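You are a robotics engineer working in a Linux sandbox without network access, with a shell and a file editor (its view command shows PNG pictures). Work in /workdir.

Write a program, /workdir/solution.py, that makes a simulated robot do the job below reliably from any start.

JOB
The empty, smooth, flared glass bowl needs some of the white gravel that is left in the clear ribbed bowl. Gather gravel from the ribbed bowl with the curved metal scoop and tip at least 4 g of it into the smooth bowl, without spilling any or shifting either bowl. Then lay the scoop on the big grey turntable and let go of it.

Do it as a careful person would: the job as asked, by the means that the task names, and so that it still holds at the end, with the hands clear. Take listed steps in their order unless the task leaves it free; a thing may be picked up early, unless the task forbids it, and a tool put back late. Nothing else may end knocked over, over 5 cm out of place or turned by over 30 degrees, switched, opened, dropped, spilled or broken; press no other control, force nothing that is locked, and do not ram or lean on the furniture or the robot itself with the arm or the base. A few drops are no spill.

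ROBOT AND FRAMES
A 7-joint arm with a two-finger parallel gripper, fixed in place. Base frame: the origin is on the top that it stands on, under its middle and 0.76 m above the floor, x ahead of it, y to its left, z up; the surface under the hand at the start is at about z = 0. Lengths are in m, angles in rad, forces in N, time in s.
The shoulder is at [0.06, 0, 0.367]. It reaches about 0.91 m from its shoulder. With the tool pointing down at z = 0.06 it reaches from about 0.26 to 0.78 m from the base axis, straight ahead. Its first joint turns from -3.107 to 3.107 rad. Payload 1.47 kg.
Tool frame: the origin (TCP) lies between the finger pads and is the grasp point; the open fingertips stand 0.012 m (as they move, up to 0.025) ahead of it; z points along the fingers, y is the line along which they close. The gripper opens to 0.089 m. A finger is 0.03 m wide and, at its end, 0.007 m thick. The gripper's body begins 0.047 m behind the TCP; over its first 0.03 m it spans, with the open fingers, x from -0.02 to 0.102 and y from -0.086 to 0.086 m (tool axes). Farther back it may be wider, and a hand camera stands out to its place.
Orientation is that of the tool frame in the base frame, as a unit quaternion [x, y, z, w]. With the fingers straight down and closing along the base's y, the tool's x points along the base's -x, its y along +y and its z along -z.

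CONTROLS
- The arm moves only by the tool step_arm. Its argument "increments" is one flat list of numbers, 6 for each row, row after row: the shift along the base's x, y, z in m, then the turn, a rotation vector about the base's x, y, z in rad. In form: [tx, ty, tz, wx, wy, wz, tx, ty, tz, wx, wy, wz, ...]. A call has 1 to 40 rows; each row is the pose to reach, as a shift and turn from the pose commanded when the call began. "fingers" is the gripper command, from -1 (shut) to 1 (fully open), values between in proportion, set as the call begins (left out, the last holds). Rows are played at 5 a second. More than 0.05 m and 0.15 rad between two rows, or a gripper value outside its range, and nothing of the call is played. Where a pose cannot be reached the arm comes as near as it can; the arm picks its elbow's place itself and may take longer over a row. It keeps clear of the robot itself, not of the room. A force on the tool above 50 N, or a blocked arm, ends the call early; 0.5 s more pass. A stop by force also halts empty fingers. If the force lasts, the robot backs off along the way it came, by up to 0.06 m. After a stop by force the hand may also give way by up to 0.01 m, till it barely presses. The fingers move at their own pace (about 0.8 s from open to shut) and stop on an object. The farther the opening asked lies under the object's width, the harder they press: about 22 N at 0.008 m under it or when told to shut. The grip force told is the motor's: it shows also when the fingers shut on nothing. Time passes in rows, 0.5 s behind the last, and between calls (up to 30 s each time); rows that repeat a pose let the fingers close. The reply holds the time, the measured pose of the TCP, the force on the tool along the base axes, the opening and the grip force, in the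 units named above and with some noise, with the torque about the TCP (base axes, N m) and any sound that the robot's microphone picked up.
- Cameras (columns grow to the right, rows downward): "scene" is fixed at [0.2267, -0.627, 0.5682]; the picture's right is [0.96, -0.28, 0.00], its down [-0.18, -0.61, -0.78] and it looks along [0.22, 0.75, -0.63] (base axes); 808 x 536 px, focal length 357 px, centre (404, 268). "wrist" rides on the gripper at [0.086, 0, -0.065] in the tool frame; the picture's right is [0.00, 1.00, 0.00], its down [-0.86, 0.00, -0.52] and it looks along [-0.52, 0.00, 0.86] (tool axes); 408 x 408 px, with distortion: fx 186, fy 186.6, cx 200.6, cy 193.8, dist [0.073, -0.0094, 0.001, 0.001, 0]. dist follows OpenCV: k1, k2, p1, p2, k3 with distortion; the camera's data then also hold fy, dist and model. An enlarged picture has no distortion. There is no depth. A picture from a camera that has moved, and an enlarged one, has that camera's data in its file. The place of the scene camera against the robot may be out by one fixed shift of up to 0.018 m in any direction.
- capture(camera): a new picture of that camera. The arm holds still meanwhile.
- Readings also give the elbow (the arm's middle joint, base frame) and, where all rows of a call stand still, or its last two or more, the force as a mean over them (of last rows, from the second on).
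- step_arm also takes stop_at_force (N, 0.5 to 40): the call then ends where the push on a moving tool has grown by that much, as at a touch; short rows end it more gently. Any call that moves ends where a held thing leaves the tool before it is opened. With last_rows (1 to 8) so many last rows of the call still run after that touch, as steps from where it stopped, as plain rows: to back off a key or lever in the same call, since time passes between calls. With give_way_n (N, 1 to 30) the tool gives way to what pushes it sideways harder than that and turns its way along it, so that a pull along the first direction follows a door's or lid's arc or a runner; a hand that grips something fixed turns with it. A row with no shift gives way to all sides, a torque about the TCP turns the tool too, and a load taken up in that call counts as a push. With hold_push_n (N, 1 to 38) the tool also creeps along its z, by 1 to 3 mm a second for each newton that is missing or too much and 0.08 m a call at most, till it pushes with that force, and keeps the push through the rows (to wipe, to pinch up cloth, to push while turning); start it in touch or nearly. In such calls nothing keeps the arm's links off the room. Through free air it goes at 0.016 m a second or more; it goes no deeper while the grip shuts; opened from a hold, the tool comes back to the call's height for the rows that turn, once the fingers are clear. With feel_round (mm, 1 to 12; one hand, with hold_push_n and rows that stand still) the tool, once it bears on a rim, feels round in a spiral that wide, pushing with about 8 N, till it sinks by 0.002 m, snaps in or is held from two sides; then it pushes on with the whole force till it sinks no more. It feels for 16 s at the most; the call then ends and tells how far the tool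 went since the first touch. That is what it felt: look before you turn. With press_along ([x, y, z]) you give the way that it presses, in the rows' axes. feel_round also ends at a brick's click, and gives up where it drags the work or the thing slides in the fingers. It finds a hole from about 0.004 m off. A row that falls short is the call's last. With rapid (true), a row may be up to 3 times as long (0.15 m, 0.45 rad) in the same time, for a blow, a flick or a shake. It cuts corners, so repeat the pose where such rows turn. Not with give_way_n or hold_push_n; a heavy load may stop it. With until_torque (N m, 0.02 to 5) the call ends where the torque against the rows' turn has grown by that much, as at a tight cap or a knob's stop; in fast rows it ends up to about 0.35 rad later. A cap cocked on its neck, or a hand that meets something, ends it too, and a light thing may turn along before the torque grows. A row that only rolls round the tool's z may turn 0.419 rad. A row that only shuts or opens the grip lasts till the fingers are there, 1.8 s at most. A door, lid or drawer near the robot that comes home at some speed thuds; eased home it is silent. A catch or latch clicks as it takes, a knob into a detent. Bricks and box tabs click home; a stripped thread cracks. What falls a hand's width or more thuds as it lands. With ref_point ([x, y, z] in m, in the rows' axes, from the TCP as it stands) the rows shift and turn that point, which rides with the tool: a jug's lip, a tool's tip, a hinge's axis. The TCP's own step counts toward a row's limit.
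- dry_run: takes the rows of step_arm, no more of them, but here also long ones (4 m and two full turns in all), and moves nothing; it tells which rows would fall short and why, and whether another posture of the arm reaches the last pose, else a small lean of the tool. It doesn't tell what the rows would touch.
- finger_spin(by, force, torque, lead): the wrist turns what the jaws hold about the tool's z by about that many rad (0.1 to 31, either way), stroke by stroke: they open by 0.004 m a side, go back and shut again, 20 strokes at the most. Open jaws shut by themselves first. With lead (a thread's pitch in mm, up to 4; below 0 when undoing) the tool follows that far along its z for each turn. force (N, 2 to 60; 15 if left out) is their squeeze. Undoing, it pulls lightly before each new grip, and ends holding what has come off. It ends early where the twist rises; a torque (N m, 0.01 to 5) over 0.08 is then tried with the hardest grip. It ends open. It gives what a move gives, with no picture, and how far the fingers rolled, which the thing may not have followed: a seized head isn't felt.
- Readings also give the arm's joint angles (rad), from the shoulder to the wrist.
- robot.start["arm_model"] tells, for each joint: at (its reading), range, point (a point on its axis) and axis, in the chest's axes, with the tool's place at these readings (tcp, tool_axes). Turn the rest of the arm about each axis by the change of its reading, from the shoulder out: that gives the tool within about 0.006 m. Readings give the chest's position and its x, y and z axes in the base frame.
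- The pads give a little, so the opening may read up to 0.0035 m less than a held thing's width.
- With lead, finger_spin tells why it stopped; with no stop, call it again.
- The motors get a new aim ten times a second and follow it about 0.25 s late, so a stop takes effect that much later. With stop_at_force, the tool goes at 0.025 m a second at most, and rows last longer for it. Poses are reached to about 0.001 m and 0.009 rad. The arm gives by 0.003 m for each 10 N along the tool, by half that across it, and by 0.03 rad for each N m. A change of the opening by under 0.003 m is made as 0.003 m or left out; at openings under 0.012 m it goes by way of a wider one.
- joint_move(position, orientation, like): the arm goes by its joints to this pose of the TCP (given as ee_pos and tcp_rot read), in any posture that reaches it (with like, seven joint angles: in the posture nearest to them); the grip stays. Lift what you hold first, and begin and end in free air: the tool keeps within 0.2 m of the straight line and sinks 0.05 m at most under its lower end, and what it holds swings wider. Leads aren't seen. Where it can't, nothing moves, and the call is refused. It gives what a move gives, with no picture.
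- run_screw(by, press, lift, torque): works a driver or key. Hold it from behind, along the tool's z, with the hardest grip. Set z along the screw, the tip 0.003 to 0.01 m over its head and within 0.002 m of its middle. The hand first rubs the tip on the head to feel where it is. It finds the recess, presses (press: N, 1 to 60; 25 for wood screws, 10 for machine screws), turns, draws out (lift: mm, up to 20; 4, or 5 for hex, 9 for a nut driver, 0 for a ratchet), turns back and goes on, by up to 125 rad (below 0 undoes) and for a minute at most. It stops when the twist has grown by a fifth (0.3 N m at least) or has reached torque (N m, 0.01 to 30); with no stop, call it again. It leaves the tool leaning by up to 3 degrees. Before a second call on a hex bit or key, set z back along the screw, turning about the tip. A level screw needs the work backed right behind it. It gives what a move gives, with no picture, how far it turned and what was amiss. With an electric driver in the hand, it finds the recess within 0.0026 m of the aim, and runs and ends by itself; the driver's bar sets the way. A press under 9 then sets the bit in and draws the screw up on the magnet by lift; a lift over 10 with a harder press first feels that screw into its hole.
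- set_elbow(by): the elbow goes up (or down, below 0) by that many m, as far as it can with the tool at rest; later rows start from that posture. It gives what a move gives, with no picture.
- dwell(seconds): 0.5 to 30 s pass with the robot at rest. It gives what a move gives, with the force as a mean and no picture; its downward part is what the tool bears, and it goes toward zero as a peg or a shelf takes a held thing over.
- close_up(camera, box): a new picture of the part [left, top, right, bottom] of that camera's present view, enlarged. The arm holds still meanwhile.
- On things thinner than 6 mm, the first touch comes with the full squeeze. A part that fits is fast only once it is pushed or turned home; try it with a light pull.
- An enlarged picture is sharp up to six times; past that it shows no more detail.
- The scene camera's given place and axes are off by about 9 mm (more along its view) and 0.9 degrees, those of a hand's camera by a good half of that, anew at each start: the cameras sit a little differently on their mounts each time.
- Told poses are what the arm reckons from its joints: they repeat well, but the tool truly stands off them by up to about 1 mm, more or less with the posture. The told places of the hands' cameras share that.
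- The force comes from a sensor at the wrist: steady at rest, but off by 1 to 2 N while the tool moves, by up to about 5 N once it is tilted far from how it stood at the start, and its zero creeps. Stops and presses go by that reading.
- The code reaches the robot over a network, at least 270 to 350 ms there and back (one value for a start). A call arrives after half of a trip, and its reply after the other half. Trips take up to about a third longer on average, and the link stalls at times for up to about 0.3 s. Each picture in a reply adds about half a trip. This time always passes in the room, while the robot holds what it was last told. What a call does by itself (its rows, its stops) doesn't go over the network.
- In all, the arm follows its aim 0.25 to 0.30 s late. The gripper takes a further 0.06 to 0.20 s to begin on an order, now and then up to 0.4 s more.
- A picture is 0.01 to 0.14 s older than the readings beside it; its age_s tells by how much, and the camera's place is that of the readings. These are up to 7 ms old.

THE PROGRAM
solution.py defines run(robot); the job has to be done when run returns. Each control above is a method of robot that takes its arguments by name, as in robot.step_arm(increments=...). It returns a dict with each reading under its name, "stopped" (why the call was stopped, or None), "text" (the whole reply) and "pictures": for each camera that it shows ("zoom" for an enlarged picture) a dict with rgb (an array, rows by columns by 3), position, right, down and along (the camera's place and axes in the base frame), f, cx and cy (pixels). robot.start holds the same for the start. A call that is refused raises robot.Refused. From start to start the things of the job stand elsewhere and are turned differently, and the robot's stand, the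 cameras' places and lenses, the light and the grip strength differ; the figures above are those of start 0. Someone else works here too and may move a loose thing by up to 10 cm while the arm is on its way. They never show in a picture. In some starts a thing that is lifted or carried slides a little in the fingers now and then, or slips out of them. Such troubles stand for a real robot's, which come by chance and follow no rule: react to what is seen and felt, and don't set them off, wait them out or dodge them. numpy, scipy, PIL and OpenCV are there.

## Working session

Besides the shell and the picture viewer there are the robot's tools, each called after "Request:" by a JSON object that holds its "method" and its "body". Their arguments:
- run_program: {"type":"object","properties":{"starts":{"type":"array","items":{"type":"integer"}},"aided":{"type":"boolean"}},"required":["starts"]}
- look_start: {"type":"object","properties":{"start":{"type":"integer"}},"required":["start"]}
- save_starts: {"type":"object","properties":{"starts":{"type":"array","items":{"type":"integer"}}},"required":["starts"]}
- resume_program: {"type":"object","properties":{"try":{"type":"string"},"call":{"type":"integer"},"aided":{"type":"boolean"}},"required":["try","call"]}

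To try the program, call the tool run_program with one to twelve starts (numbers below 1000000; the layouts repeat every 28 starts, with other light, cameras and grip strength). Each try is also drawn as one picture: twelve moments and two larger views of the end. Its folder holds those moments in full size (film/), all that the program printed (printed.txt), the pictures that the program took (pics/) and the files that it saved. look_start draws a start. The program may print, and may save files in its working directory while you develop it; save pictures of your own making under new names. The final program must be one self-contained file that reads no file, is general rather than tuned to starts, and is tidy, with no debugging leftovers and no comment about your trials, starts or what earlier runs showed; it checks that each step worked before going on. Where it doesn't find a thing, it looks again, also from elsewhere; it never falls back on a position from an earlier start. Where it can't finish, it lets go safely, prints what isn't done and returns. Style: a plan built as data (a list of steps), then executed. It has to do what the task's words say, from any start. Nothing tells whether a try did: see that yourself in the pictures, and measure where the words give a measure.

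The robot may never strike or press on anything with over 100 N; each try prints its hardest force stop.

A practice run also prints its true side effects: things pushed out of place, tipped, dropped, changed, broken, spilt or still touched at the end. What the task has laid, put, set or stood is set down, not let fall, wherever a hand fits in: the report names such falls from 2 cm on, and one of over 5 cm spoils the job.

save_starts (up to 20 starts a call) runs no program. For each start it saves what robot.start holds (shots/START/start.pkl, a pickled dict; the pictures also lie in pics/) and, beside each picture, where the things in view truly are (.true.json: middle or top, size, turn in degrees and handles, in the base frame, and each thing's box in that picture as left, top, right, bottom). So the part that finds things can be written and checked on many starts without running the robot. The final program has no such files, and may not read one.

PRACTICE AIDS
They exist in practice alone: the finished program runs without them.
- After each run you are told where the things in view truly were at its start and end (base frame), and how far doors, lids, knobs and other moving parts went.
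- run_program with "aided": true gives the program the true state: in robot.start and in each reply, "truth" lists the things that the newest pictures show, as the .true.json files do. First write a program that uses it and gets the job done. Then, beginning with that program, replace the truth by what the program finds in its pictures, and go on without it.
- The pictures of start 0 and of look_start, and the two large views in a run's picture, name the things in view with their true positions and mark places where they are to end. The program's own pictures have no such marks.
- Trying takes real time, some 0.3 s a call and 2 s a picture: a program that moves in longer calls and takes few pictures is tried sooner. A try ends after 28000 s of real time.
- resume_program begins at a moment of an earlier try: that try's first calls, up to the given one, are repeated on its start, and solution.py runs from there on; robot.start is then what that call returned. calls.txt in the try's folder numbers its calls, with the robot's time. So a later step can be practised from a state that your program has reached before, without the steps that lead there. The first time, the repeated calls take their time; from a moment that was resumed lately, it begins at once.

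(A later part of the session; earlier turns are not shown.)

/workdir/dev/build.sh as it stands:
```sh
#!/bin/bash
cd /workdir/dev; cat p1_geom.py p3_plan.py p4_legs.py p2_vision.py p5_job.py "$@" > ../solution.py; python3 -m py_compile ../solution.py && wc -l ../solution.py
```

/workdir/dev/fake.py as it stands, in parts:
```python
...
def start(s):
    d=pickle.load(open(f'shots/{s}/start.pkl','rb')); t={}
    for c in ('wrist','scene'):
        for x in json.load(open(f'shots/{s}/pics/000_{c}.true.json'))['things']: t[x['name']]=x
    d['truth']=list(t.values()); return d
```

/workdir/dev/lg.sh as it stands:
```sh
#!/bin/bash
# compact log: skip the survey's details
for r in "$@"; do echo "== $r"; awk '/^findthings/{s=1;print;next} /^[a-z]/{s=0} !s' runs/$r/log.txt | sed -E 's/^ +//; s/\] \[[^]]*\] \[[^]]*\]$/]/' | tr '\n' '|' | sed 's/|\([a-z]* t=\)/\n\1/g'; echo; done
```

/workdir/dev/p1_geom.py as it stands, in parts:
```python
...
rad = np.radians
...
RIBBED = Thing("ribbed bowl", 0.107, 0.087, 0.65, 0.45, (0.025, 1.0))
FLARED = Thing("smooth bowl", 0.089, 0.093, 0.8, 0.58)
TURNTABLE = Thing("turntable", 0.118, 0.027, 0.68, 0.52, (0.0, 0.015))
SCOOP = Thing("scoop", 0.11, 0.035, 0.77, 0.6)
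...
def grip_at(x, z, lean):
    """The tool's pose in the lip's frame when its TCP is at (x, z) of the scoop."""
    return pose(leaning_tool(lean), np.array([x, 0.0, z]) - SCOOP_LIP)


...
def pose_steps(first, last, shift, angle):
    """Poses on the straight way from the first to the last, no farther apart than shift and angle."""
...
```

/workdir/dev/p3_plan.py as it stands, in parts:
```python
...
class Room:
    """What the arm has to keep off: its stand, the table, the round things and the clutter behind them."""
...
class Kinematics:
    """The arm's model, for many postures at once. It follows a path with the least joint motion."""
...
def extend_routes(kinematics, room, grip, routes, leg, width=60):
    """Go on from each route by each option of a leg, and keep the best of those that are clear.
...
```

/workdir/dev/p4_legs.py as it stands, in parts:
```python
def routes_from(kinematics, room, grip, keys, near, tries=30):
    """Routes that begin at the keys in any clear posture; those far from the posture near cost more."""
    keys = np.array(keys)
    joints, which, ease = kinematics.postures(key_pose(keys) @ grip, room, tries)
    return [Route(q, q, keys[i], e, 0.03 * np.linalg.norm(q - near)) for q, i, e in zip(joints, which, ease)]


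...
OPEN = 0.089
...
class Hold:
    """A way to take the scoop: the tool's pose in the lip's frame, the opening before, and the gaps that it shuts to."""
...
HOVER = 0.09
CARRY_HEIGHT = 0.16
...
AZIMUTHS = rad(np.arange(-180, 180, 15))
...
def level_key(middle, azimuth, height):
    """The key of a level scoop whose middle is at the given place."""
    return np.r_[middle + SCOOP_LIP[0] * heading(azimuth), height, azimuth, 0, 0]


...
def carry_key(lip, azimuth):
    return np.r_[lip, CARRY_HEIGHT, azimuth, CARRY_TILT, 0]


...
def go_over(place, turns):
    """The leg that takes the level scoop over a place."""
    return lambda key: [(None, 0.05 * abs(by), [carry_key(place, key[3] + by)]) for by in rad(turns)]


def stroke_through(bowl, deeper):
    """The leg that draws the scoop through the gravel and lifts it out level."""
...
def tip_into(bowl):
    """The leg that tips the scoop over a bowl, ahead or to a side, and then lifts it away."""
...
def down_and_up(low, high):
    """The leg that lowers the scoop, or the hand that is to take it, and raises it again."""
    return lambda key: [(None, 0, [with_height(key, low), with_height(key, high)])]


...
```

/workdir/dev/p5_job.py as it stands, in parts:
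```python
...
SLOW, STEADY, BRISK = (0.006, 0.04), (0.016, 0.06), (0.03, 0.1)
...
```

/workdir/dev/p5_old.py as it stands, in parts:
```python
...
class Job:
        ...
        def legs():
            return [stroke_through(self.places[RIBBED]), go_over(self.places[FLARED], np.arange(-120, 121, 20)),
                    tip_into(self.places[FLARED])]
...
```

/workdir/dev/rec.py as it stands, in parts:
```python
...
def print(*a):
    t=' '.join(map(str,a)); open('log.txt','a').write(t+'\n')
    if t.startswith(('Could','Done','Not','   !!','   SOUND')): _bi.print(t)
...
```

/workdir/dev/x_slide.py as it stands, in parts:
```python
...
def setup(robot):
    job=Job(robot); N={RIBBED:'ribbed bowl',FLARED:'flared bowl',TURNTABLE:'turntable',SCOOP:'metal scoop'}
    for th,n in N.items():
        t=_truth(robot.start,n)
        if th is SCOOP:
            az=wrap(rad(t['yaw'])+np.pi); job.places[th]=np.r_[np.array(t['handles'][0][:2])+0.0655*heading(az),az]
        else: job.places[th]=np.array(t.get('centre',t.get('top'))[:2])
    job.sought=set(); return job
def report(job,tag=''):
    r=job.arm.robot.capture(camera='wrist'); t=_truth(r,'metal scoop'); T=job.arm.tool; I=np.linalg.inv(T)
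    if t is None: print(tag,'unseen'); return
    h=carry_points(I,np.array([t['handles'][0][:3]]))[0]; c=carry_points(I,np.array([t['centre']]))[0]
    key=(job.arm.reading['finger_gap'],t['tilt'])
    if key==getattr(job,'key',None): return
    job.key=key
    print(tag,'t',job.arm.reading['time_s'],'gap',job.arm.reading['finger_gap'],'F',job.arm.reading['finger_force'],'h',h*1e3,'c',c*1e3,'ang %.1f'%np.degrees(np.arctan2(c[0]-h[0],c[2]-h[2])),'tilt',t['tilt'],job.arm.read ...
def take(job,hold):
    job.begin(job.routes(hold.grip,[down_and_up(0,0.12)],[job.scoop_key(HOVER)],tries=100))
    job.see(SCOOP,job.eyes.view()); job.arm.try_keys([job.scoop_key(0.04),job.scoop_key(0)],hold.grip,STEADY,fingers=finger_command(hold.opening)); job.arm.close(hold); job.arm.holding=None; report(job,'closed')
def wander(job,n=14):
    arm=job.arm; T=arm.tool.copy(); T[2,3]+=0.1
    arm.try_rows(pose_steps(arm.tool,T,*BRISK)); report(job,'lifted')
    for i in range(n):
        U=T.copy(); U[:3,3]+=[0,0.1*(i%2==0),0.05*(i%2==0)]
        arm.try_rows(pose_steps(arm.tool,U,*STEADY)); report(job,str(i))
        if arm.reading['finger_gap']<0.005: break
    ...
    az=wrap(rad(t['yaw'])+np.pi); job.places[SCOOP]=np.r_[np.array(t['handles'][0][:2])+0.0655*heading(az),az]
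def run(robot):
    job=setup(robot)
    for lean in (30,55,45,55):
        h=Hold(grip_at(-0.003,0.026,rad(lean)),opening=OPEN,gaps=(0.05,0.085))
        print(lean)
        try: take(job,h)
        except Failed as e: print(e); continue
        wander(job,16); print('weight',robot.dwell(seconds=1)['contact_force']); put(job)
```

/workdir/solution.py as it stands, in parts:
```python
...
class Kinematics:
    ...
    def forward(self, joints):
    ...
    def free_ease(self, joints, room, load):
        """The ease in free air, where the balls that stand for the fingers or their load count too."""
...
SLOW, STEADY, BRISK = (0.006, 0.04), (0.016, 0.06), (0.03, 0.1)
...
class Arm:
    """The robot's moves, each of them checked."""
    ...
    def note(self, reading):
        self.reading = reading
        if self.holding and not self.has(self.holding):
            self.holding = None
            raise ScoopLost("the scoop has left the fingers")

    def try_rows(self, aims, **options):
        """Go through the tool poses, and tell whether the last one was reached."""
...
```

```bash
cd /workdir; cat > dev/t_legs.py <<'E'
import sys,time; sys.path.insert(0,'dev'); import fake
exec(''.join(open(f'dev/{n}.py').read() for n in ('p1_geom','p3_plan','p4_legs')))
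def thing(rep,name):
    for t in rep['truth']:
        if t['name']==name: return t
G=eval(sys.argv[1])
for s in map(int,sys.argv[2:]):
    st=fake.start(s); K=Kinematics(st); q0=np.array(st['joint angles'])
    pl={RIBBED:np.array(thing(st,'ribbed bowl')['centre'][:2]),FLARED:np.array(thing(st,'flared bowl')['centre'][:2]),TURNTABLE:np.array(thing(st,'turntable')['top'][:2])}
    room=Room(pl,st['pictures']['scene']['position']); sc=thing(st,'metal scoop')
    t=time.time(); out=['far %.2f'%np.linalg.norm(pl[RIBBED]-[.06,0])]
    R=routes_from(K,room,G,[level_key(np.array(sc['centre'][:2]),rad(sc['yaw'])+np.pi,HOVER)],q0,100)
    R=extend_routes(K,room,G,R,down_and_up(0,CARRY_HEIGHT)); out.append('grasp %s'%(R and round(R[0].ease,2)))
    R=routes_from(K,room,G,[carry_key(pl[RIBBED],a) for a in AZIMUTHS],q0)
    for leg in (stroke_through(pl[RIBBED],0),go_over(pl[FLARED],np.arange(-120,121,20)),tip_into(pl[FLARED])):
        R=extend_routes(K,room,G,R,leg); out.append('%d %s'%(len(R),R and round(max(r.ease for r in R),2)))
    if R: r=R[0]; out.append('ease %.2f dig %s pour %s'%(r.ease,np.degrees(r.legs[0][2,3:]).round(),np.degrees(r.legs[2][-1,3:]).round()))
    R=routes_from(K,room,G,[level_key(pl[TURNTABLE],a,0.14) for a in AZIMUTHS],q0)
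    R=extend_routes(K,room,G,R,down_and_up(0.025,0.14)); out.append('lay %s'%(R and round(R[0].ease,2)))
    print(s,' | '.join(out),flush=True)
E
ls shots | tr '\n' ' '; echo; L="$(ls shots | sort -n | tr '\n' ' ')"; (python3 dev/t_legs.py "grip_at(-0.003,0.026,rad(58))" $L > /tmp/l58.txt &  python3 dev/t_legs.py "grip_at(-0.003,0.026,rad(45))" $L > /tmp/l45.txt; wait); cat /tmp/l58.txt; echo; cat /tmp/l45.txt
```

```text
0 1 11 12 13 14 15 16 17 18 19 2 20 21 22 23 24 25 26 27 3 4 5 6 7 9 
0 far 0.37 | grasp 1.1 | 60 1.48 | 60 1.48 | 60 1.36 | ease 0.99 dig [135.  68.   0.] pour [  30.   63. -108.] | lay 0.14
1 far 0.37 | grasp 0.53 | 56 1.4 | 60 1.4 | 60 1.4 | ease 1.08 dig [165.  55.   0.] pour [145. 125.   0.] | lay 1.02
2 far 0.37 | grasp 1.1 | 60 1.44 | 60 1.44 | 60 1.44 | ease 1.05 dig [150.  68.   0.] pour [130. 125.   0.] | lay 1.03
3 far 0.43 | grasp 1.1 | 60 1.48 | 60 1.48 | 60 1.38 | ease 1.03 dig [165.  68.   0.] pour [170. 125.   0.] | lay 0.15
4 far 0.44 | grasp 1.1 | 60 1.48 | 60 1.48 | 60 1.43 | ease 0.99 dig [135.  68.   0.] pour [135. 125.   0.] | lay 1.02
5 far 0.44 | grasp 0.96 | 60 1.49 | 60 1.49 | 60 1.43 | ease 1.16 dig [135.  68.   0.] pour [160. 125.   0.] | lay 1.01
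6 far 0.29 | grasp [] | 55 1.18 | 60 1.18 | 60 1.18 | ease 1.01 dig [120.  55.   0.] pour [125. 125.   0.] | lay 0.97
7 far 0.32 | grasp 1.1 | 57 1.04 | 60 1.04 | 60 0.99 | ease 0.94 dig [-60.  68.   0.] pour [-60. 125.   0.] | lay 1.03
9 far 0.36 | grasp [] | 60 1.38 | 60 1.38 | 60 1.38 | ease 1.10 dig [150.  55.   0.] pour [175. 125.   0.] | lay 1.03
11 far 0.84 | grasp [] | 26 1.19 | 60 1.19 | 60 0.91 | ease 0.91 dig [-60.  42. -50.] pour [-35.  63. 108.] | lay 1.03
12 far 0.78 | grasp [] | 44 1.47 | 60 1.42 | 60 1.35 | ease 1.20 dig [-75.  42. -50.] pour [-160.  125.    0.] | lay 1.03
13 far 0.42 | grasp [] | 60 1.47 | 60 1.47 | 60 1.42 | ease 1.14 dig [150.  68.   0.] pour [150. 125.   0.] | lay 1.03
14 far 0.37 | grasp [] | 60 1.43 | 60 1.43 | 60 1.36 | ease 1.03 dig [165.  55.   0.] pour [  60.   63. -108.] | lay 0.14
15 far 0.34 | grasp 1.1 | 56 1.31 | 60 1.31 | 60 1.31 | ease 0.94 dig [165.  68.   0.] pour [190. 125.   0.] | lay 1.03
16 far 0.34 | grasp 0.85 | 32 1.03 | 60 1.03 | 60 1.03 | ease 0.90 dig [165.  55.   0.] pour [145. 125.   0.] | lay 1.0
17 far 0.86 | grasp 0.75 | 23 0.92 | 57 0.89 | 50 0.89 | ease 0.89 dig [  0.  42. -50.] pour [ 45.  63. 108.] | lay 1.03
18 far 0.37 | grasp 0.77 | 60 1.46 | 60 1.46 | 60 1.17 | ease 1.03 dig [150.  68.   0.] pour [  45.   63. -108.] | lay 1.02
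19 far 0.35 | grasp 0.55 | 60 1.48 | 60 1.48 | 60 1.43 | ease 1.13 dig [150.  68.   0.] pour [155. 125.   0.] | lay 0.46
20 far 0.37 | grasp 1.1 | 60 1.43 | 60 1.43 | 60 1.18 | ease 0.98 dig [-180.   68.    0.] pour [-175.  125.    0.] | lay 1.03
21 far 0.84 | grasp [] | 25 1.11 | 60 1.11 | 60 1.03 | ease 1.03 dig [45. 42. 50.] pour [ 90. 102.  72.] | lay 1.03
22 far 0.38 | grasp 1.1 | 60 1.38 | 60 1.38 | 60 1.38 | ease 1.08 dig [-180.   68.    0.] pour [-220.  125.    0.] | lay 1.03
23 far 0.40 | grasp 1.1 | 60 1.47 | 60 1.47 | 60 1.32 | ease 1.00 dig [135.  68.   0.] pour [160. 125.   0.] | lay 1.01
24 far 0.85 | grasp 1.1 | 26 1.09 | 60 1.01 | 53 1.01 | ease 1.01 dig [  0.  42. -50.] pour [ 45.  63. 108.] | lay 1.03
25 far 0.36 | grasp 0.38 | 60 1.41 | 60 1.41 | 60 1.41 | ease 1.12 dig [150.  55.   0.] pour [  45.   63. -108.] | lay 1.03
26 far 0.33 | grasp [] | 55 1.45 | 60 1.45 | 60 1.31 | ease 1.01 dig [150.  68.   0.] pour [  25.   63. -108.] | lay 0.46
27 far 0.46 | grasp 0.11 | 53 1.47 | 60 1.47 | 60 1.44 | ease 1.07 dig [165.  68.   0.] pour [165. 125.   0.] | lay 1.03

0 far 0.37 | grasp 1.27 | 60 1.32 | 60 1.32 | 26 1.06 | ease 1.05 dig [105.  68.   0.] pour [  20.   63. -108.] | lay 0.26
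1 far 0.37 | grasp 1.04 | 40 1.25 | 60 1.25 | 60 1.25 | ease 1.00 dig [165.  68.   0.] pour [145. 125.   0.] | lay 1.19
2 far 0.37 | grasp 1.17 | 60 1.33 | 60 1.33 | 60 1.33 | ease 1.17 dig [135.  68.   0.] pour [135. 125.   0.] | lay 1.49
3 far 0.43 | grasp 1.13 | 60 1.48 | 60 1.42 | 60 1.33 | ease 1.14 dig [-15.  68.   0.] pour [-55. 125.   0.] | lay 0.28
4 far 0.44 | grasp 1.49 | 60 1.47 | 60 1.43 | 60 1.37 | ease 1.13 dig [135.  68.   0.] pour [180. 125.   0.] | lay 1.18
5 far 0.44 | grasp 1.39 | 60 1.47 | 60 1.43 | 60 1.43 | ease 1.36 dig [135.  68.   0.] pour [160. 125.   0.] | lay 1.03
6 far 0.29 | grasp [] | 60 0.96 | 60 0.87 | 42 0.86 | ease 0.79 dig [105.  68.   0.] pour [130. 125.   0.] | lay 0.93
7 far 0.32 | grasp 1.38 | 48 1.0 | 60 1.0 | 60 1.0 | ease 0.97 dig [-60.  68.   0.] pour [-80. 125.   0.] | lay 1.49
9 far 0.36 | grasp [] | 50 1.18 | 60 1.18 | 60 1.09 | ease 1.03 dig [165.  68.   0.] pour [145. 125.   0.] | lay 1.03
11 far 0.84 | grasp [] | 15 0.98 | 60 0.98 | 45 0.98 | ease 0.98 dig [15. 42. 50.] pour [ 60. 102.  72.] | lay 1.49
12 far 0.78 | grasp [] | 36 1.41 | 60 1.41 | 54 1.16 | ease 1.01 dig [15. 42. 50.] pour [ 60. 125.   0.] | lay 1.44
13 far 0.42 | grasp 1.23 | 59 1.45 | 60 1.42 | 60 1.42 | ease 1.32 dig [150.  68.   0.] pour [150. 125.   0.] | lay 1.49
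14 far 0.37 | grasp [] | 54 1.27 | 60 1.27 | 32 1.07 | ease 1.03 dig [150.  68.   0.] pour [  45.   63. -108.] | lay 0.26
15 far 0.34 | grasp 1.18 | 51 1.0 | 60 1.0 | 57 1.0 | ease 0.92 dig [165.  68.   0.] pour [190. 125.   0.] | lay 1.03
16 far 0.34 | grasp 1.04 | 34 0.95 | 60 0.95 | 60 0.95 | ease 0.90 dig [-180.   68.    0.] pour [-200.  125.    0.] | lay 1.49
17 far 0.86 | grasp 1.06 | 15 0.48 | 59 0.48 | 36 0.48 | ease 0.48 dig [60. 42. 50.] pour [ 60. 102.  72.] | lay 1.23
18 far 0.37 | grasp 1.11 | 60 1.32 | 60 1.32 | 42 1.14 | ease 1.02 dig [150.  68.   0.] pour [  45.   63. -108.] | lay 1.03
19 far 0.35 | grasp 0.84 | 60 1.23 | 60 1.23 | 42 1.14 | ease 0.88 dig [135.  68.   0.] pour [160. 125.   0.] | lay 0.44
20 far 0.37 | grasp 1.43 | 60 1.27 | 60 1.27 | 60 1.16 | ease 0.87 dig [135.  68.   0.] pour [180. 125.   0.] | lay 1.01
21 far 0.84 | grasp 0.04 | 28 1.19 | 60 1.19 | 40 0.89 | ease 0.89 dig [75. 42. 50.] pour [120. 125.   0.] | lay 1.49
22 far 0.38 | grasp 1.04 | 54 1.41 | 60 1.41 | 60 1.41 | ease 1.05 dig [150.  68.   0.] pour [150. 125.   0.] | lay 1.18
23 far 0.40 | grasp 1.49 | 60 1.45 | 60 1.42 | 60 1.42 | ease 1.16 dig [135.  68.   0.] pour [180. 125.   0.] | lay 1.03
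24 far 0.85 | grasp 1.49 | 27 1.02 | 60 1.02 | 30 0.84 | ease 0.84 dig [60. 42. 50.] pour [105. 102.  72.] | lay 1.5
25 far 0.36 | grasp 0.65 | 59 1.16 | 60 1.16 | 41 1.15 | ease 1.06 dig [165.  68.   0.] pour [  40.   63. -108.] | lay 1.03
26 far 0.33 | grasp 0.1 | 60 1.22 | 60 1.22 | 48 0.98 | ease 0.85 dig [-15.  68.   0.] pour [-80. 125.   0.] | lay 0.57
27 far 0.46 | grasp 1.47 | 52 1.46 | 60 1.46 | 60 1.43 | ease 1.36 dig [165.  68.   0.] pour [165. 125.   0.] | lay 1.29
```

```bash
cd /workdir; python3 - <<'E'
s=open('dev/x_slide.py').read()
s=s.replace("    key=(job.arm.reading['finger_gap'],t['tilt'])","    key=(job.arm.reading['finger_gap'],)").replace("def wander(job,n=14):","def wander(job,n=14,pace=(0.006,0.04)):").replace("pose_steps(arm.tool,U,*STEADY)","pose_steps(arm.tool,U,*pace)")
s=s[:s.index('def run(robot):')]+'''def run(robot):
    job=setup(robot)
    h=Hold(grip_at(-0.003,0.026,rad(58 if job.places[SCOOP][1]>.26 else 30)),opening=OPEN,gaps=(0.05,0.085))
    take(job,h); wander(job,45)
'''
open('dev/x_slide.py','w').write(s)
E
dev/build.sh x_slide.py
```

```text
1334 ../solution.py
```

Request:
{"method": "run_program", "body": {"starts": [52,49], "aided": true}}

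```text
start 52: the program ran to its end; ended at 206 s after 84 calls; force stops 0; side effects: scoop on the floor; picture: runs/023_start52/film.png
truly, at the start (base frame, m): metal scoop middle [0.265, 0.281, 0.021], turned 21.0 degrees; ribbed bowl middle [0.806, 0.399, 0.044], turned -135.0 degrees; flared bowl middle [0.631, 0.235, 0.047], turned -62.0 degrees; turntable top [0.414, 0.021, 0.027], turned -135.0 degrees; turntable plate middle [0.414, 0.021, 0.022], turned to 0.0 degrees (shut 0.0, open 360.0); round wooden plaque middle [0.212, -0.071, 0.006], turned -115.0 degrees; outlet switch middle [0.256, -0.2, 0.039], turned to 14.0 degrees (shut -14.0, open 14.0); loaded glue stick middle [0.683, -0.069, 0.092], slid to 0.03 (shut 0.0, open 0.1); sanding block middle [0.113, -0.163, 0.015], turned -60.0 degrees; glue gun plug middle [0.311, -0.254, 0.041], turned -135.0 degrees; glue gun middle [0.683, -0.042, 0.031], turned -90.0 degrees; glue gun trigger middle [0.683, -0.045, 0.038], turned to -0.0 degrees (shut 0.0, open 18.0); wire stand middle [0.683, -0.016, 0.015], turned to -0.0 degrees (shut 0.0, open 60.0)
truly, at the end (base frame, m): ribbed bowl middle [0.806, 0.399, 0.044], turned -135.0 degrees; flared bowl middle [0.631, 0.235, 0.047], turned -62.0 degrees; turntable top [0.414, 0.021, 0.027], turned -135.0 degrees; turntable plate middle [0.414, 0.021, 0.022], turned to 0.0 degrees (shut 0.0, open 360.0); round wooden plaque middle [0.212, -0.071, 0.006], turned -115.0 degrees
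truly, parts that move: turntable plate turns from 0 (shut) to 360 (open) degrees: 0 at the start, 0 to 0 on the way, 0 at the end; outlet switch turns from -14 (shut) to 14 (open) degrees: 14 at the start, 14 to 14 on the way, 14 at the end; loaded glue stick slides from 0 (shut) to 100 (open) mm: 30 at the start, 30 to 30 on the way, 30 at the end; glue gun trigger turns from 0 (shut) to 18 (open) degrees: -0 at the start, -0 to -0 on the way, -0 at the end; wire stand turns from 0 (shut) to 60 (open) degrees: -0 at the start, -0 to -0 on the way, -0 at the end
closed t 9.8 gap 0.072 F 21.8 h [-44.9   0.7 -53. ] c [-3.4  1.3 -2.1] ang 39.1 tilt 11 None
2 t 27.2 gap 0.0707 F 19.2 h [-45.4   1.6 -51.8] c [-2.8  1.8 -2.6] ang 40.9 tilt 14 None
5 t 42.5 gap 0.0696 F 17.7 h [-44.9   0.7 -53.1] c [-2.   2.2 -3.4] ang 40.8 tilt 16 None
14 t 88.7 gap 0.0688 F 19.6 h [-44.    1.3 -53.2] c [-1.4  1.6 -4. ] ang 40.9 tilt 18 None
25 t 145.5 gap 0.0664 F 19.5 h [-44.1   0.8 -52.9] c [ 0.4  3.3 -4.7] ang 42.7 tilt 23 None
28 t 160.8 gap 0.0653 F 20.7 h [-43.7   1.1 -53.3] c [ 1.7  3.6 -5.8] ang 43.7 tilt 26 None
32 t 181.4 gap 0.0637 F 17.7 h [-43.5   0.9 -52.6] c [ 3.1  3.8 -7.4] ang 45.8 tilt 30 None
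34 t 191.6 gap 0.0621 F 19.4 h [-44.6   1.2 -50.6] c [ 3.6  3.3 -5.9] ang 47.2 tilt 35 None
35 t 196.7 gap 0.06 F 21.1 h [-45.1  -0.1 -48.7] c [ 3.1  2.9 -4.4] ang 47.4 tilt 38 None
36 t 201.8 gap 0.0589 F 17.5 h [-45.1   0.2 -47.9] c [ 3.6  3.2 -3.9] ang 47.9 tilt 41 None
37 t 205.7 gap 0.0019 F 2.6 h [-674.8  225.2  576. ] c [-703.6  185.   534. ] ang -145.6 tilt 12 stopped in row 13: the held thing left the tool; the commanded pose is now the measured one

start 49: the program ran to its end; ended at 20 s after 11 calls; force stops 0; side effects: none; picture: runs/023_start49/film.png
truly, at the start (base frame, m): metal scoop middle [0.293, 0.248, 0.021], turned -173.0 degrees; ribbed bowl middle [0.781, 0.422, 0.044], turned -136.0 degrees; flared bowl middle [0.579, 0.229, 0.047], turned -126.0 degrees; turntable top [0.414, 0.021, 0.027], turned -135.0 degrees; turntable plate middle [0.414, 0.021, 0.022], turned to 0.0 degrees (shut 0.0, open 360.0); glue gun middle [0.683, -0.042, 0.031], turned -90.0 degrees; glue gun trigger middle [0.683, -0.045, 0.038], turned to -0.0 degrees (shut 0.0, open 18.0); wire stand middle [0.683, -0.016, 0.015], turned to -0.0 degrees (shut 0.0, open 60.0); sheet of paper middle [0.706, 0.015, 0.003], its own corners [[0.766, 0.127, 0.016], [0.629, 0.118, 0.001], [0.642, -0.097, 0.001], [0.779, -0.089, 0.018]], 100% lying open; round wooden plaque middle [0.212, -0.071, 0.006], turned -115.0 degrees; outlet switch middle [0.256, -0.2, 0.039], turned to 14.0 degrees (shut -14.0, open 14.0)
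truly, at the end (base frame, m): metal scoop middle [0.296, 0.235, 0.021], turned -174.0 degrees; ribbed bowl middle [0.781, 0.422, 0.044], turned -136.0 degrees; flared bowl middle [0.579, 0.229, 0.047], turned -126.0 degrees; turntable top [0.414, 0.021, 0.027], turned -135.0 degrees; turntable plate middle [0.414, 0.021, 0.022], turned to 0.0 degrees (shut 0.0, open 360.0)
truly, parts that move: turntable plate turns from 0 (shut) to 360 (open) degrees: 0 at the start, 0 to 0 on the way, 0 at the end; glue gun trigger turns from 0 (shut) to 18 (open) degrees: -0 at the start, -0 to -0 on the way, -0 at the end; wire stand turns from 0 (shut) to 60 (open) degrees: -0 at the start, -0 to -0 on the way, -0 at the end; outlet switch turns from -14 (shut) to 14 (open) degrees: 14 at the start, 14 to 14 on the way, 14 at the end
closed t 11.5 gap 0.0728 F 27.4 h [-55.4   1.3 -30.2] c [-0.5  0.5  6. ] ang 56.7 tilt 0 None
lifted t 13.8 gap 0.0009 F 2.4 h [-104.    12.7   56.5] c [-49.   12.   92.5] ang 56.8 tilt 21 stopped in row 4: the held thing left the tool; the commanded pose is now the measured one
0 t 19.1 gap 0.0 F 20.0 h [-140.   112.3   95. ] c [-85.  111.4 131. ] ang 56.8 tilt 21 None
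```

```bash
cd /workdir; dev/lg.sh 018_start53 018_start55 018_start46 | cut -c1-420 | awk 'length($0)>0' | grep -v "^findthings" | awk '/^==/{n=0} {n++; if(n<7) print}'; sed -n 20,34p runs/018_start53/calls.txt;  sed -n 20,34p runs/018_start55/calls.txt
```

```text
== 018_start53
presentscoop t=22.0|#9 scoop r0.13 [2/-1 a0.80 v0.63]|#10 scoop r0.13 [2/-1 a0.80 v0.59]|close [1] 0.022
takescoop t=48.5|#11 scoop r0.13 [1/0 a0.79 v1.00]|#12 scoop r0.13 [1/-1 a0.78 v1.00]|close [] 0.0216|#13 slide [ 0.8 -0.2 -1.6  2.2 -8.9] a0.95 gap 0.0216|study_blade -> 0
gather t=71.8|Could not gather gravel from the ribbed bowl: it found no way there; nothing moved.
gather t=74.8|Could not gather gravel from the ribbed bowl: it found no way there; nothing moved.
gather t=74.8|Could not gather gravel from the ribbed bowl: it found no way there; nothing moved.
== 018_start55
presentscoop t=22.9|#9 scoop r0.13 [1/0 a0.90 v0.65]|#10 scoop r0.13 [1/0 a0.84 v0.61]|close [1] 0.0221
takescoop t=53.4|#11 scoop r0.13 [1/0 a0.84 v1.00]|#12 scoop r0.13 [1/0 a0.81 v0.96]|close [] 0.0221|#13 slide [  1.   -0.6  -0.1   2.9 -17.1] a0.92 gap 0.0221|study_blade -> 0
gather t=75.5|Could not gather gravel from the ribbed bowl: it found no way there; nothing moved.
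gather t=77.8|Could not gather gravel from the ribbed bowl: it found no way there; nothing moved.
gather t=77.8|Could not gather gravel from the ribbed bowl: it found no way there; nothing moved.
== 018_start46
presentscoop t=23.0|#9 scoop r0.13 [0/0 a0.80 v1.00]|#10 scoop r0.13 [1/0 a0.85 v0.72]|close [0] 0.0219
takescoop t=51.0|#11 scoop r0.13 [0/0 a0.82 v1.00]|#12 scoop r0.13 [0/-1 a0.82 v1.00]|close [] 0.0216|#13 slide [  0.9  -0.9  -0.9   3.1 -12.7] a0.94 gap 0.0216|study_blade -> 0
gather t=73.7|Could not gather gravel from the ribbed bowl: it found no way there; nothing moved.
gather t=76.3|route ease 1.18 [[165.0, 68.0, 0.0], [125.0, -4.0, 0.0], [131.0, 45.0, 0.0]]|#14 slide [ 1.4 -0.2  3.8  1.2 -4.4] a0.82 gap 0.0213|study_blade -> 0|#15 ribbed r0.13 [7 a0.85 v0.51 gnan]|route ease 1.00 [[164.0, 68.0, 0.0], [124.0, -4.0, 0.0], [130.0, 45.0, 0.0]]|#16 ribbed r0.13 [1 a0.96 v0.46 g0.186]|#17 slide [-0.1  0.4  3.7  0.8 -3.5] a0.78 gap 0.0213|study_blade -> 7
tip t=114.9|route ease 1.00 [[124.0, -4.0, 0.0], [130.0, 45.0, 0.0]]|#18 slide [-0.   0.7  3.7  0.6 -4.1] a0.71 gap 0.0213|study_blade -> 6|#19 smooth r0.13 [2 a0.88 v0.28]|route ease 1.00 [[129.0, 45.0, 0.0]]|#20 smooth r0.13 [4 a0.92 v0.72]|#21 slide [-0.5 -0.4  3.6  1.2 -4.2] a0.93 gap 0.0213|study_blade -> 0
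20 39.4 s step_arm
21 43.6 s step_arm
22 45.2 s step_arm
23 47.0 s step_arm
24 48.5 s step_arm
25 50.5 s joint_move
26 52.5 s joint_move
27 52.9 s capture
28 57.1 s step_arm
29 57.5 s capture
30 61.1 s step_arm
31 62.6 s step_arm
32 64.1 s step_arm
33 65.4 s step_arm
34 67.0 s step_arm
20 42.8 s step_arm
21 44.2 s step_arm
22 48.5 s step_arm
23 50.1 s step_arm
24 51.8 s step_arm
25 53.4 s step_arm
26 55.2 s joint_move
27 57.2 s joint_move
28 57.5 s capture
29 61.6 s step_arm
30 61.9 s capture
31 65.4 s step_arm
32 66.8 s step_arm
33 68.2 s step_arm
34 69.5 s step_arm
```

```bash
cd /workdir; cp dev/solution_018.py solution.py; cat >> solution.py <<'E'

class Quit(BaseException): pass
def _travel(self, goal, room):
    way = self.kinematics.way(self.joints, goal, room, self.load)
    if way is None: return False
    for last in way:
        first = self.joints
        count = int(np.ceil(np.abs(last - first).max() / 0.9))
        for joints in np.linspace(first, last, count + 1)[1:]:
            tool = self.kinematics.forward(joints[None])[0][0]
            def jm(joints):
                tool = self.kinematics.forward(joints[None])[0][0]
                self.note(self.robot.joint_move(position=tool[:3, 3].tolist(), like=joints.tolist(), orientation=Rotation.from_matrix(tool[:3, :3]).as_quat().tolist()))
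            try: jm(joints)
            except self.robot.Refused as e:
                P=_bi.print; np.set_printoptions(precision=2,suppress=True,linewidth=200)
                P('refused',e,'\n from',self.joints,'\n to',joints,'\n goal',last,len(way)); a=self.joints
                line=np.linspace(a,joints,9); T,pts,_=self.kinematics.forward(line)
                P('ease',self.kinematics.free_ease(line,room,self.load)); P('tcp',T[:,:3,3]); P('elbow',pts[[0,-1],3],'wrist',pts[[0,-1],5])
                for q in line[1:]:
                    try: jm(q); P('ok',q,self.joints-q)
                    except self.robot.Refused as e: P('no',q)
                r=self.try_rows(pose_steps(self.tool,tool,*BRISK)); P('rows',r,self.joints,self.reading['text'][:400])
                raise Quit()
    return True
Arm.travel=_travel
_run2=run
def run(robot):
    try: _run2(robot)
    except Quit: pass
E
```

```text
(no output)
```

Request:
{"method": "run_program", "body": {"starts": [53,55], "aided": true}}

```text
start 53: the program ran to its end; ended at 168 s after 79 calls; force stops 0; side effects: none; picture: runs/024_start53/film.png
truly, at the start (base frame, m): metal scoop middle [0.475, 0.035, 0.021], turned -167.0 degrees; ribbed bowl middle [0.211, 0.325, 0.044], turned -40.0 degrees; flared bowl middle [0.46, 0.29, 0.047], turned 0.0 degrees; turntable top [0.792, 0.278, 0.027], turned 0.0 degrees
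truly, at the end (base frame, m): metal scoop middle [0.798, 0.278, 0.047], turned -119.0 degrees; ribbed bowl middle [0.211, 0.325, 0.044], turned -40.0 degrees; flared bowl middle [0.46, 0.29, 0.047], turned 0.0 degrees; turntable top [0.792, 0.278, 0.027], turned 5.0 degrees; turntable plate middle [0.792, 0.278, 0.022], turned to 5.2 degrees (shut 0.0, open 360.0); round wooden plaque middle [1.0, 0.2, 0.006], turned 20.0 degrees; loaded glue stick middle [0.666, 0.532, 0.092], slid to 0.03 (shut 0.0, open 0.1); glue gun middle [0.647, 0.513, 0.031], turned 45.0 degrees; outlet switch middle [1.06, 0.322, 0.039], turned to 14.0 degrees (shut -14.0, open 14.0); glue gun trigger middle [0.649, 0.515, 0.038], turned to -0.0 degrees (shut 0.0, open 18.0); wire stand middle [0.629, 0.494, 0.015], turned to -0.0 degrees (shut 0.0, open 60.0); glue gun plug middle [1.06, 0.4, 0.041], turned 0.0 degrees
truly, parts that move: black can trigger turns from 0 (shut) to 17 (open) degrees: -0 at the start, -0 to -0 on the way, -0 at the end; gold can trigger turns from 0 (shut) to 17 (open) degrees: -0 at the start, -0 to -0 on the way, -0 at the end; turntable plate turns from 0 (shut) to 360 (open) degrees: 0 at the start, 0 to 5.2 on the way, 5.2 at the end; wire stand turns from 0 (shut) to 60 (open) degrees: -0 at the start, -0 to -0 on the way, -0 at the end; glue gun trigger turns from 0 (shut) to 18 (open) degrees: -0 at the start, -0 to -0 on the way, -0 at the end; loaded glue stick slides from 0 (shut) to 100 (open) mm: 30 at the start, 30 to 30 on the way, 30 at the end; outlet switch turns from -14 (shut) to 14 (open) degrees: 14 at the start, 14 to 14 on the way, 14 at the end
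Done: at least 15 g of gravel show in the smooth bowl, and the scoop lies on the turntable.

start 55: the program ran to its end; ended at 84 s after 48 calls; force stops 0; side effects: scoop is still touched; picture: runs/024_start55/film.png
truly, at the start (base frame, m): metal scoop middle [0.518, 0.056, 0.021], turned 121.0 degrees; ribbed bowl middle [0.076, 0.455, 0.044], turned -68.0 degrees; flared bowl middle [0.37, 0.307, 0.047], turned -99.0 degrees; turntable top [0.692, 0.278, 0.027], turned 0.0 degrees; sheet of paper middle [0.49, 0.489, 0.003], its own corners [[0.368, 0.452, 0.016], [0.472, 0.361, 0.001], [0.615, 0.523, 0.001], [0.512, 0.613, 0.018]], 100% lying open; glue gun middle [0.547, 0.513, 0.031], turned 45.0 degrees; wire stand middle [0.529, 0.494, 0.015], turned to -0.0 degrees (shut 0.0, open 60.0); gold spray paint can middle [0.24, 0.71, 0.114], turned 40.0 degrees; large wooden ball middle [0.385, 0.687, 0.017], turned 0.0 degrees; large wooden ball middle [0.414, 0.685, 0.017], turned -134.0 degrees; large wooden ball middle [0.443, 0.683, 0.017], turned 92.0 degrees; turntable plate middle [0.692, 0.278, 0.022], turned to 0.0 degrees (shut 0.0, open 360.0); ball tray middle [0.43, 0.7, 0.012], turned -4.0 degrees; large wooden ball middle [0.391, 0.715, 0.017], turned 23.0 degrees; large wooden ball middle [0.42, 0.713, 0.017], turned 69.0 degrees; large wooden ball middle [0.449, 0.711, 0.017], turned -65.0 degrees
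truly, at the end (base frame, m): metal scoop middle [0.545, 0.199, 0.194], turned -157.0 degrees; ribbed bowl middle [0.076, 0.455, 0.044], turned -68.0 degrees; flared bowl middle [0.37, 0.307, 0.047], turned -99.0 degrees; turntable top [0.692, 0.278, 0.027], turned 0.0 degrees; turntable plate middle [0.692, 0.278, 0.022], turned to 0.0 degrees (shut 0.0, open 360.0); wire stand middle [0.529, 0.494, 0.015], turned to -0.0 degrees (shut 0.0, open 60.0); sheet of paper middle [0.49, 0.489, 0.003], its own corners [[0.368, 0.452, 0.016], [0.472, 0.361, 0.001], [0.615, 0.523, 0.001], [0.512, 0.613, 0.018]], 100% lying open; glue gun middle [0.547, 0.513, 0.031], turned 45.0 degrees; glue gun trigger middle [0.549, 0.515, 0.038], turned to -0.0 degrees (shut 0.0, open 18.0)
truly, parts that move: wire stand turns from 0 (shut) to 60 (open) degrees: -0 at the start, -0 to -0 on the way, -0 at the end; turntable plate turns from 0 (shut) to 360 (open) degrees: 0 at the start, 0 to 0 on the way, 0 at the end; gold can trigger turns from 0 (shut) to 17 (open) degrees: -0 at the start, -0 to -0 on the way, -0 at the end; loaded glue stick slides from 0 (shut) to 100 (open) mm: 30 at the start, 30 to 30 on the way, 30 at the end; glue gun trigger turns from 0 (shut) to 18 (open) degrees: -0 at the start, -0 to -0 on the way, -0 at the end
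refused it found no way there; nothing moved 
 from [ 1.07  0.53 -0.37  2.65  1.   -0.89  0.12] 
 to [ 0.79  0.01 -0.29  2.58  0.81 -0.   -0.59] 
 goal [ 0.52 -0.5  -0.22  2.51  0.63  0.89 -1.29] 2
ease [1.42 1.45 1.48 1.5  1.5  1.46 1.43 1.5  1.5 ]
tcp [[0.51 0.09 0.2 ]
 [0.51 0.1  0.19]
 [0.51 0.11 0.19]
 [0.51 0.12 0.19]
 [0.51 0.13 0.19]
 [0.51 0.14 0.19]
 [0.51 0.15 0.2 ]
 [0.51 0.17 0.21]
 [0.5  0.18 0.23]]
elbow [[0.17 0.16 0.6 ]
 [0.11 0.03 0.66]] wrist [[0.27 0.16 0.26]
 [0.32 0.14 0.41]]
ok [ 1.03  0.46 -0.36  2.64  0.97 -0.78  0.03] [ 0.02  0.01 -0.02 -0.    0.    0.01  0.  ]
ok [ 1.    0.4  -0.35  2.64  0.95 -0.67 -0.06] [ 0.04  0.01 -0.04  0.01 -0.02  0.01  0.02]
ok [ 0.96  0.33 -0.34  2.63  0.93 -0.56 -0.15] [-0.   -0.    0.   -0.    0.01  0.   -0.  ]
ok [ 0.93  0.27 -0.33  2.62  0.9  -0.45 -0.23] [ 0.03  0.   -0.03 -0.    0.01  0.01 -0.01]
ok [ 0.9   0.2  -0.32  2.61  0.88 -0.34 -0.32] [ 0.02 -0.   -0.03  0.01 -0.05  0.    0.04]
ok [ 0.86  0.14 -0.31  2.6   0.86 -0.23 -0.41] [ 0.01 -0.   -0.03  0.01 -0.09  0.    0.08]
ok [ 0.83  0.08 -0.3   2.59  0.83 -0.11 -0.5 ] [ 0.01 -0.   -0.02  0.01 -0.1  -0.01  0.09]
ok [ 0.79  0.01 -0.29  2.58  0.81 -0.   -0.59] [-0.01  0.    0.01 -0.   -0.01  0.    0.  ]
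rows True [ 0.79  0.01 -0.29  2.58  0.82 -0.   -0.59] time_s: 83.7
ee_pos: [0.5035, 0.1779, 0.2257]
tcp_rot: [0.953, 0.129, 0.256, -0.096]
contact_force: [-0.1, 0.0, -1.7]
torque: [-0.01, -0.01, -0.01]
finger_gap: 0.0216
finger_force: 20.9
joint angles: [0.785, 0.01, -0.286, 2.58, 0.824, -0.002, -0.592]
elbow: [0.108, 0.027, 0.659]
joints allow a turn about the tool's z of: [3.665, -2.443]
chest position: [0.0001, 0.0001, 0.367]
chest axes: [[1.0, 0.
```

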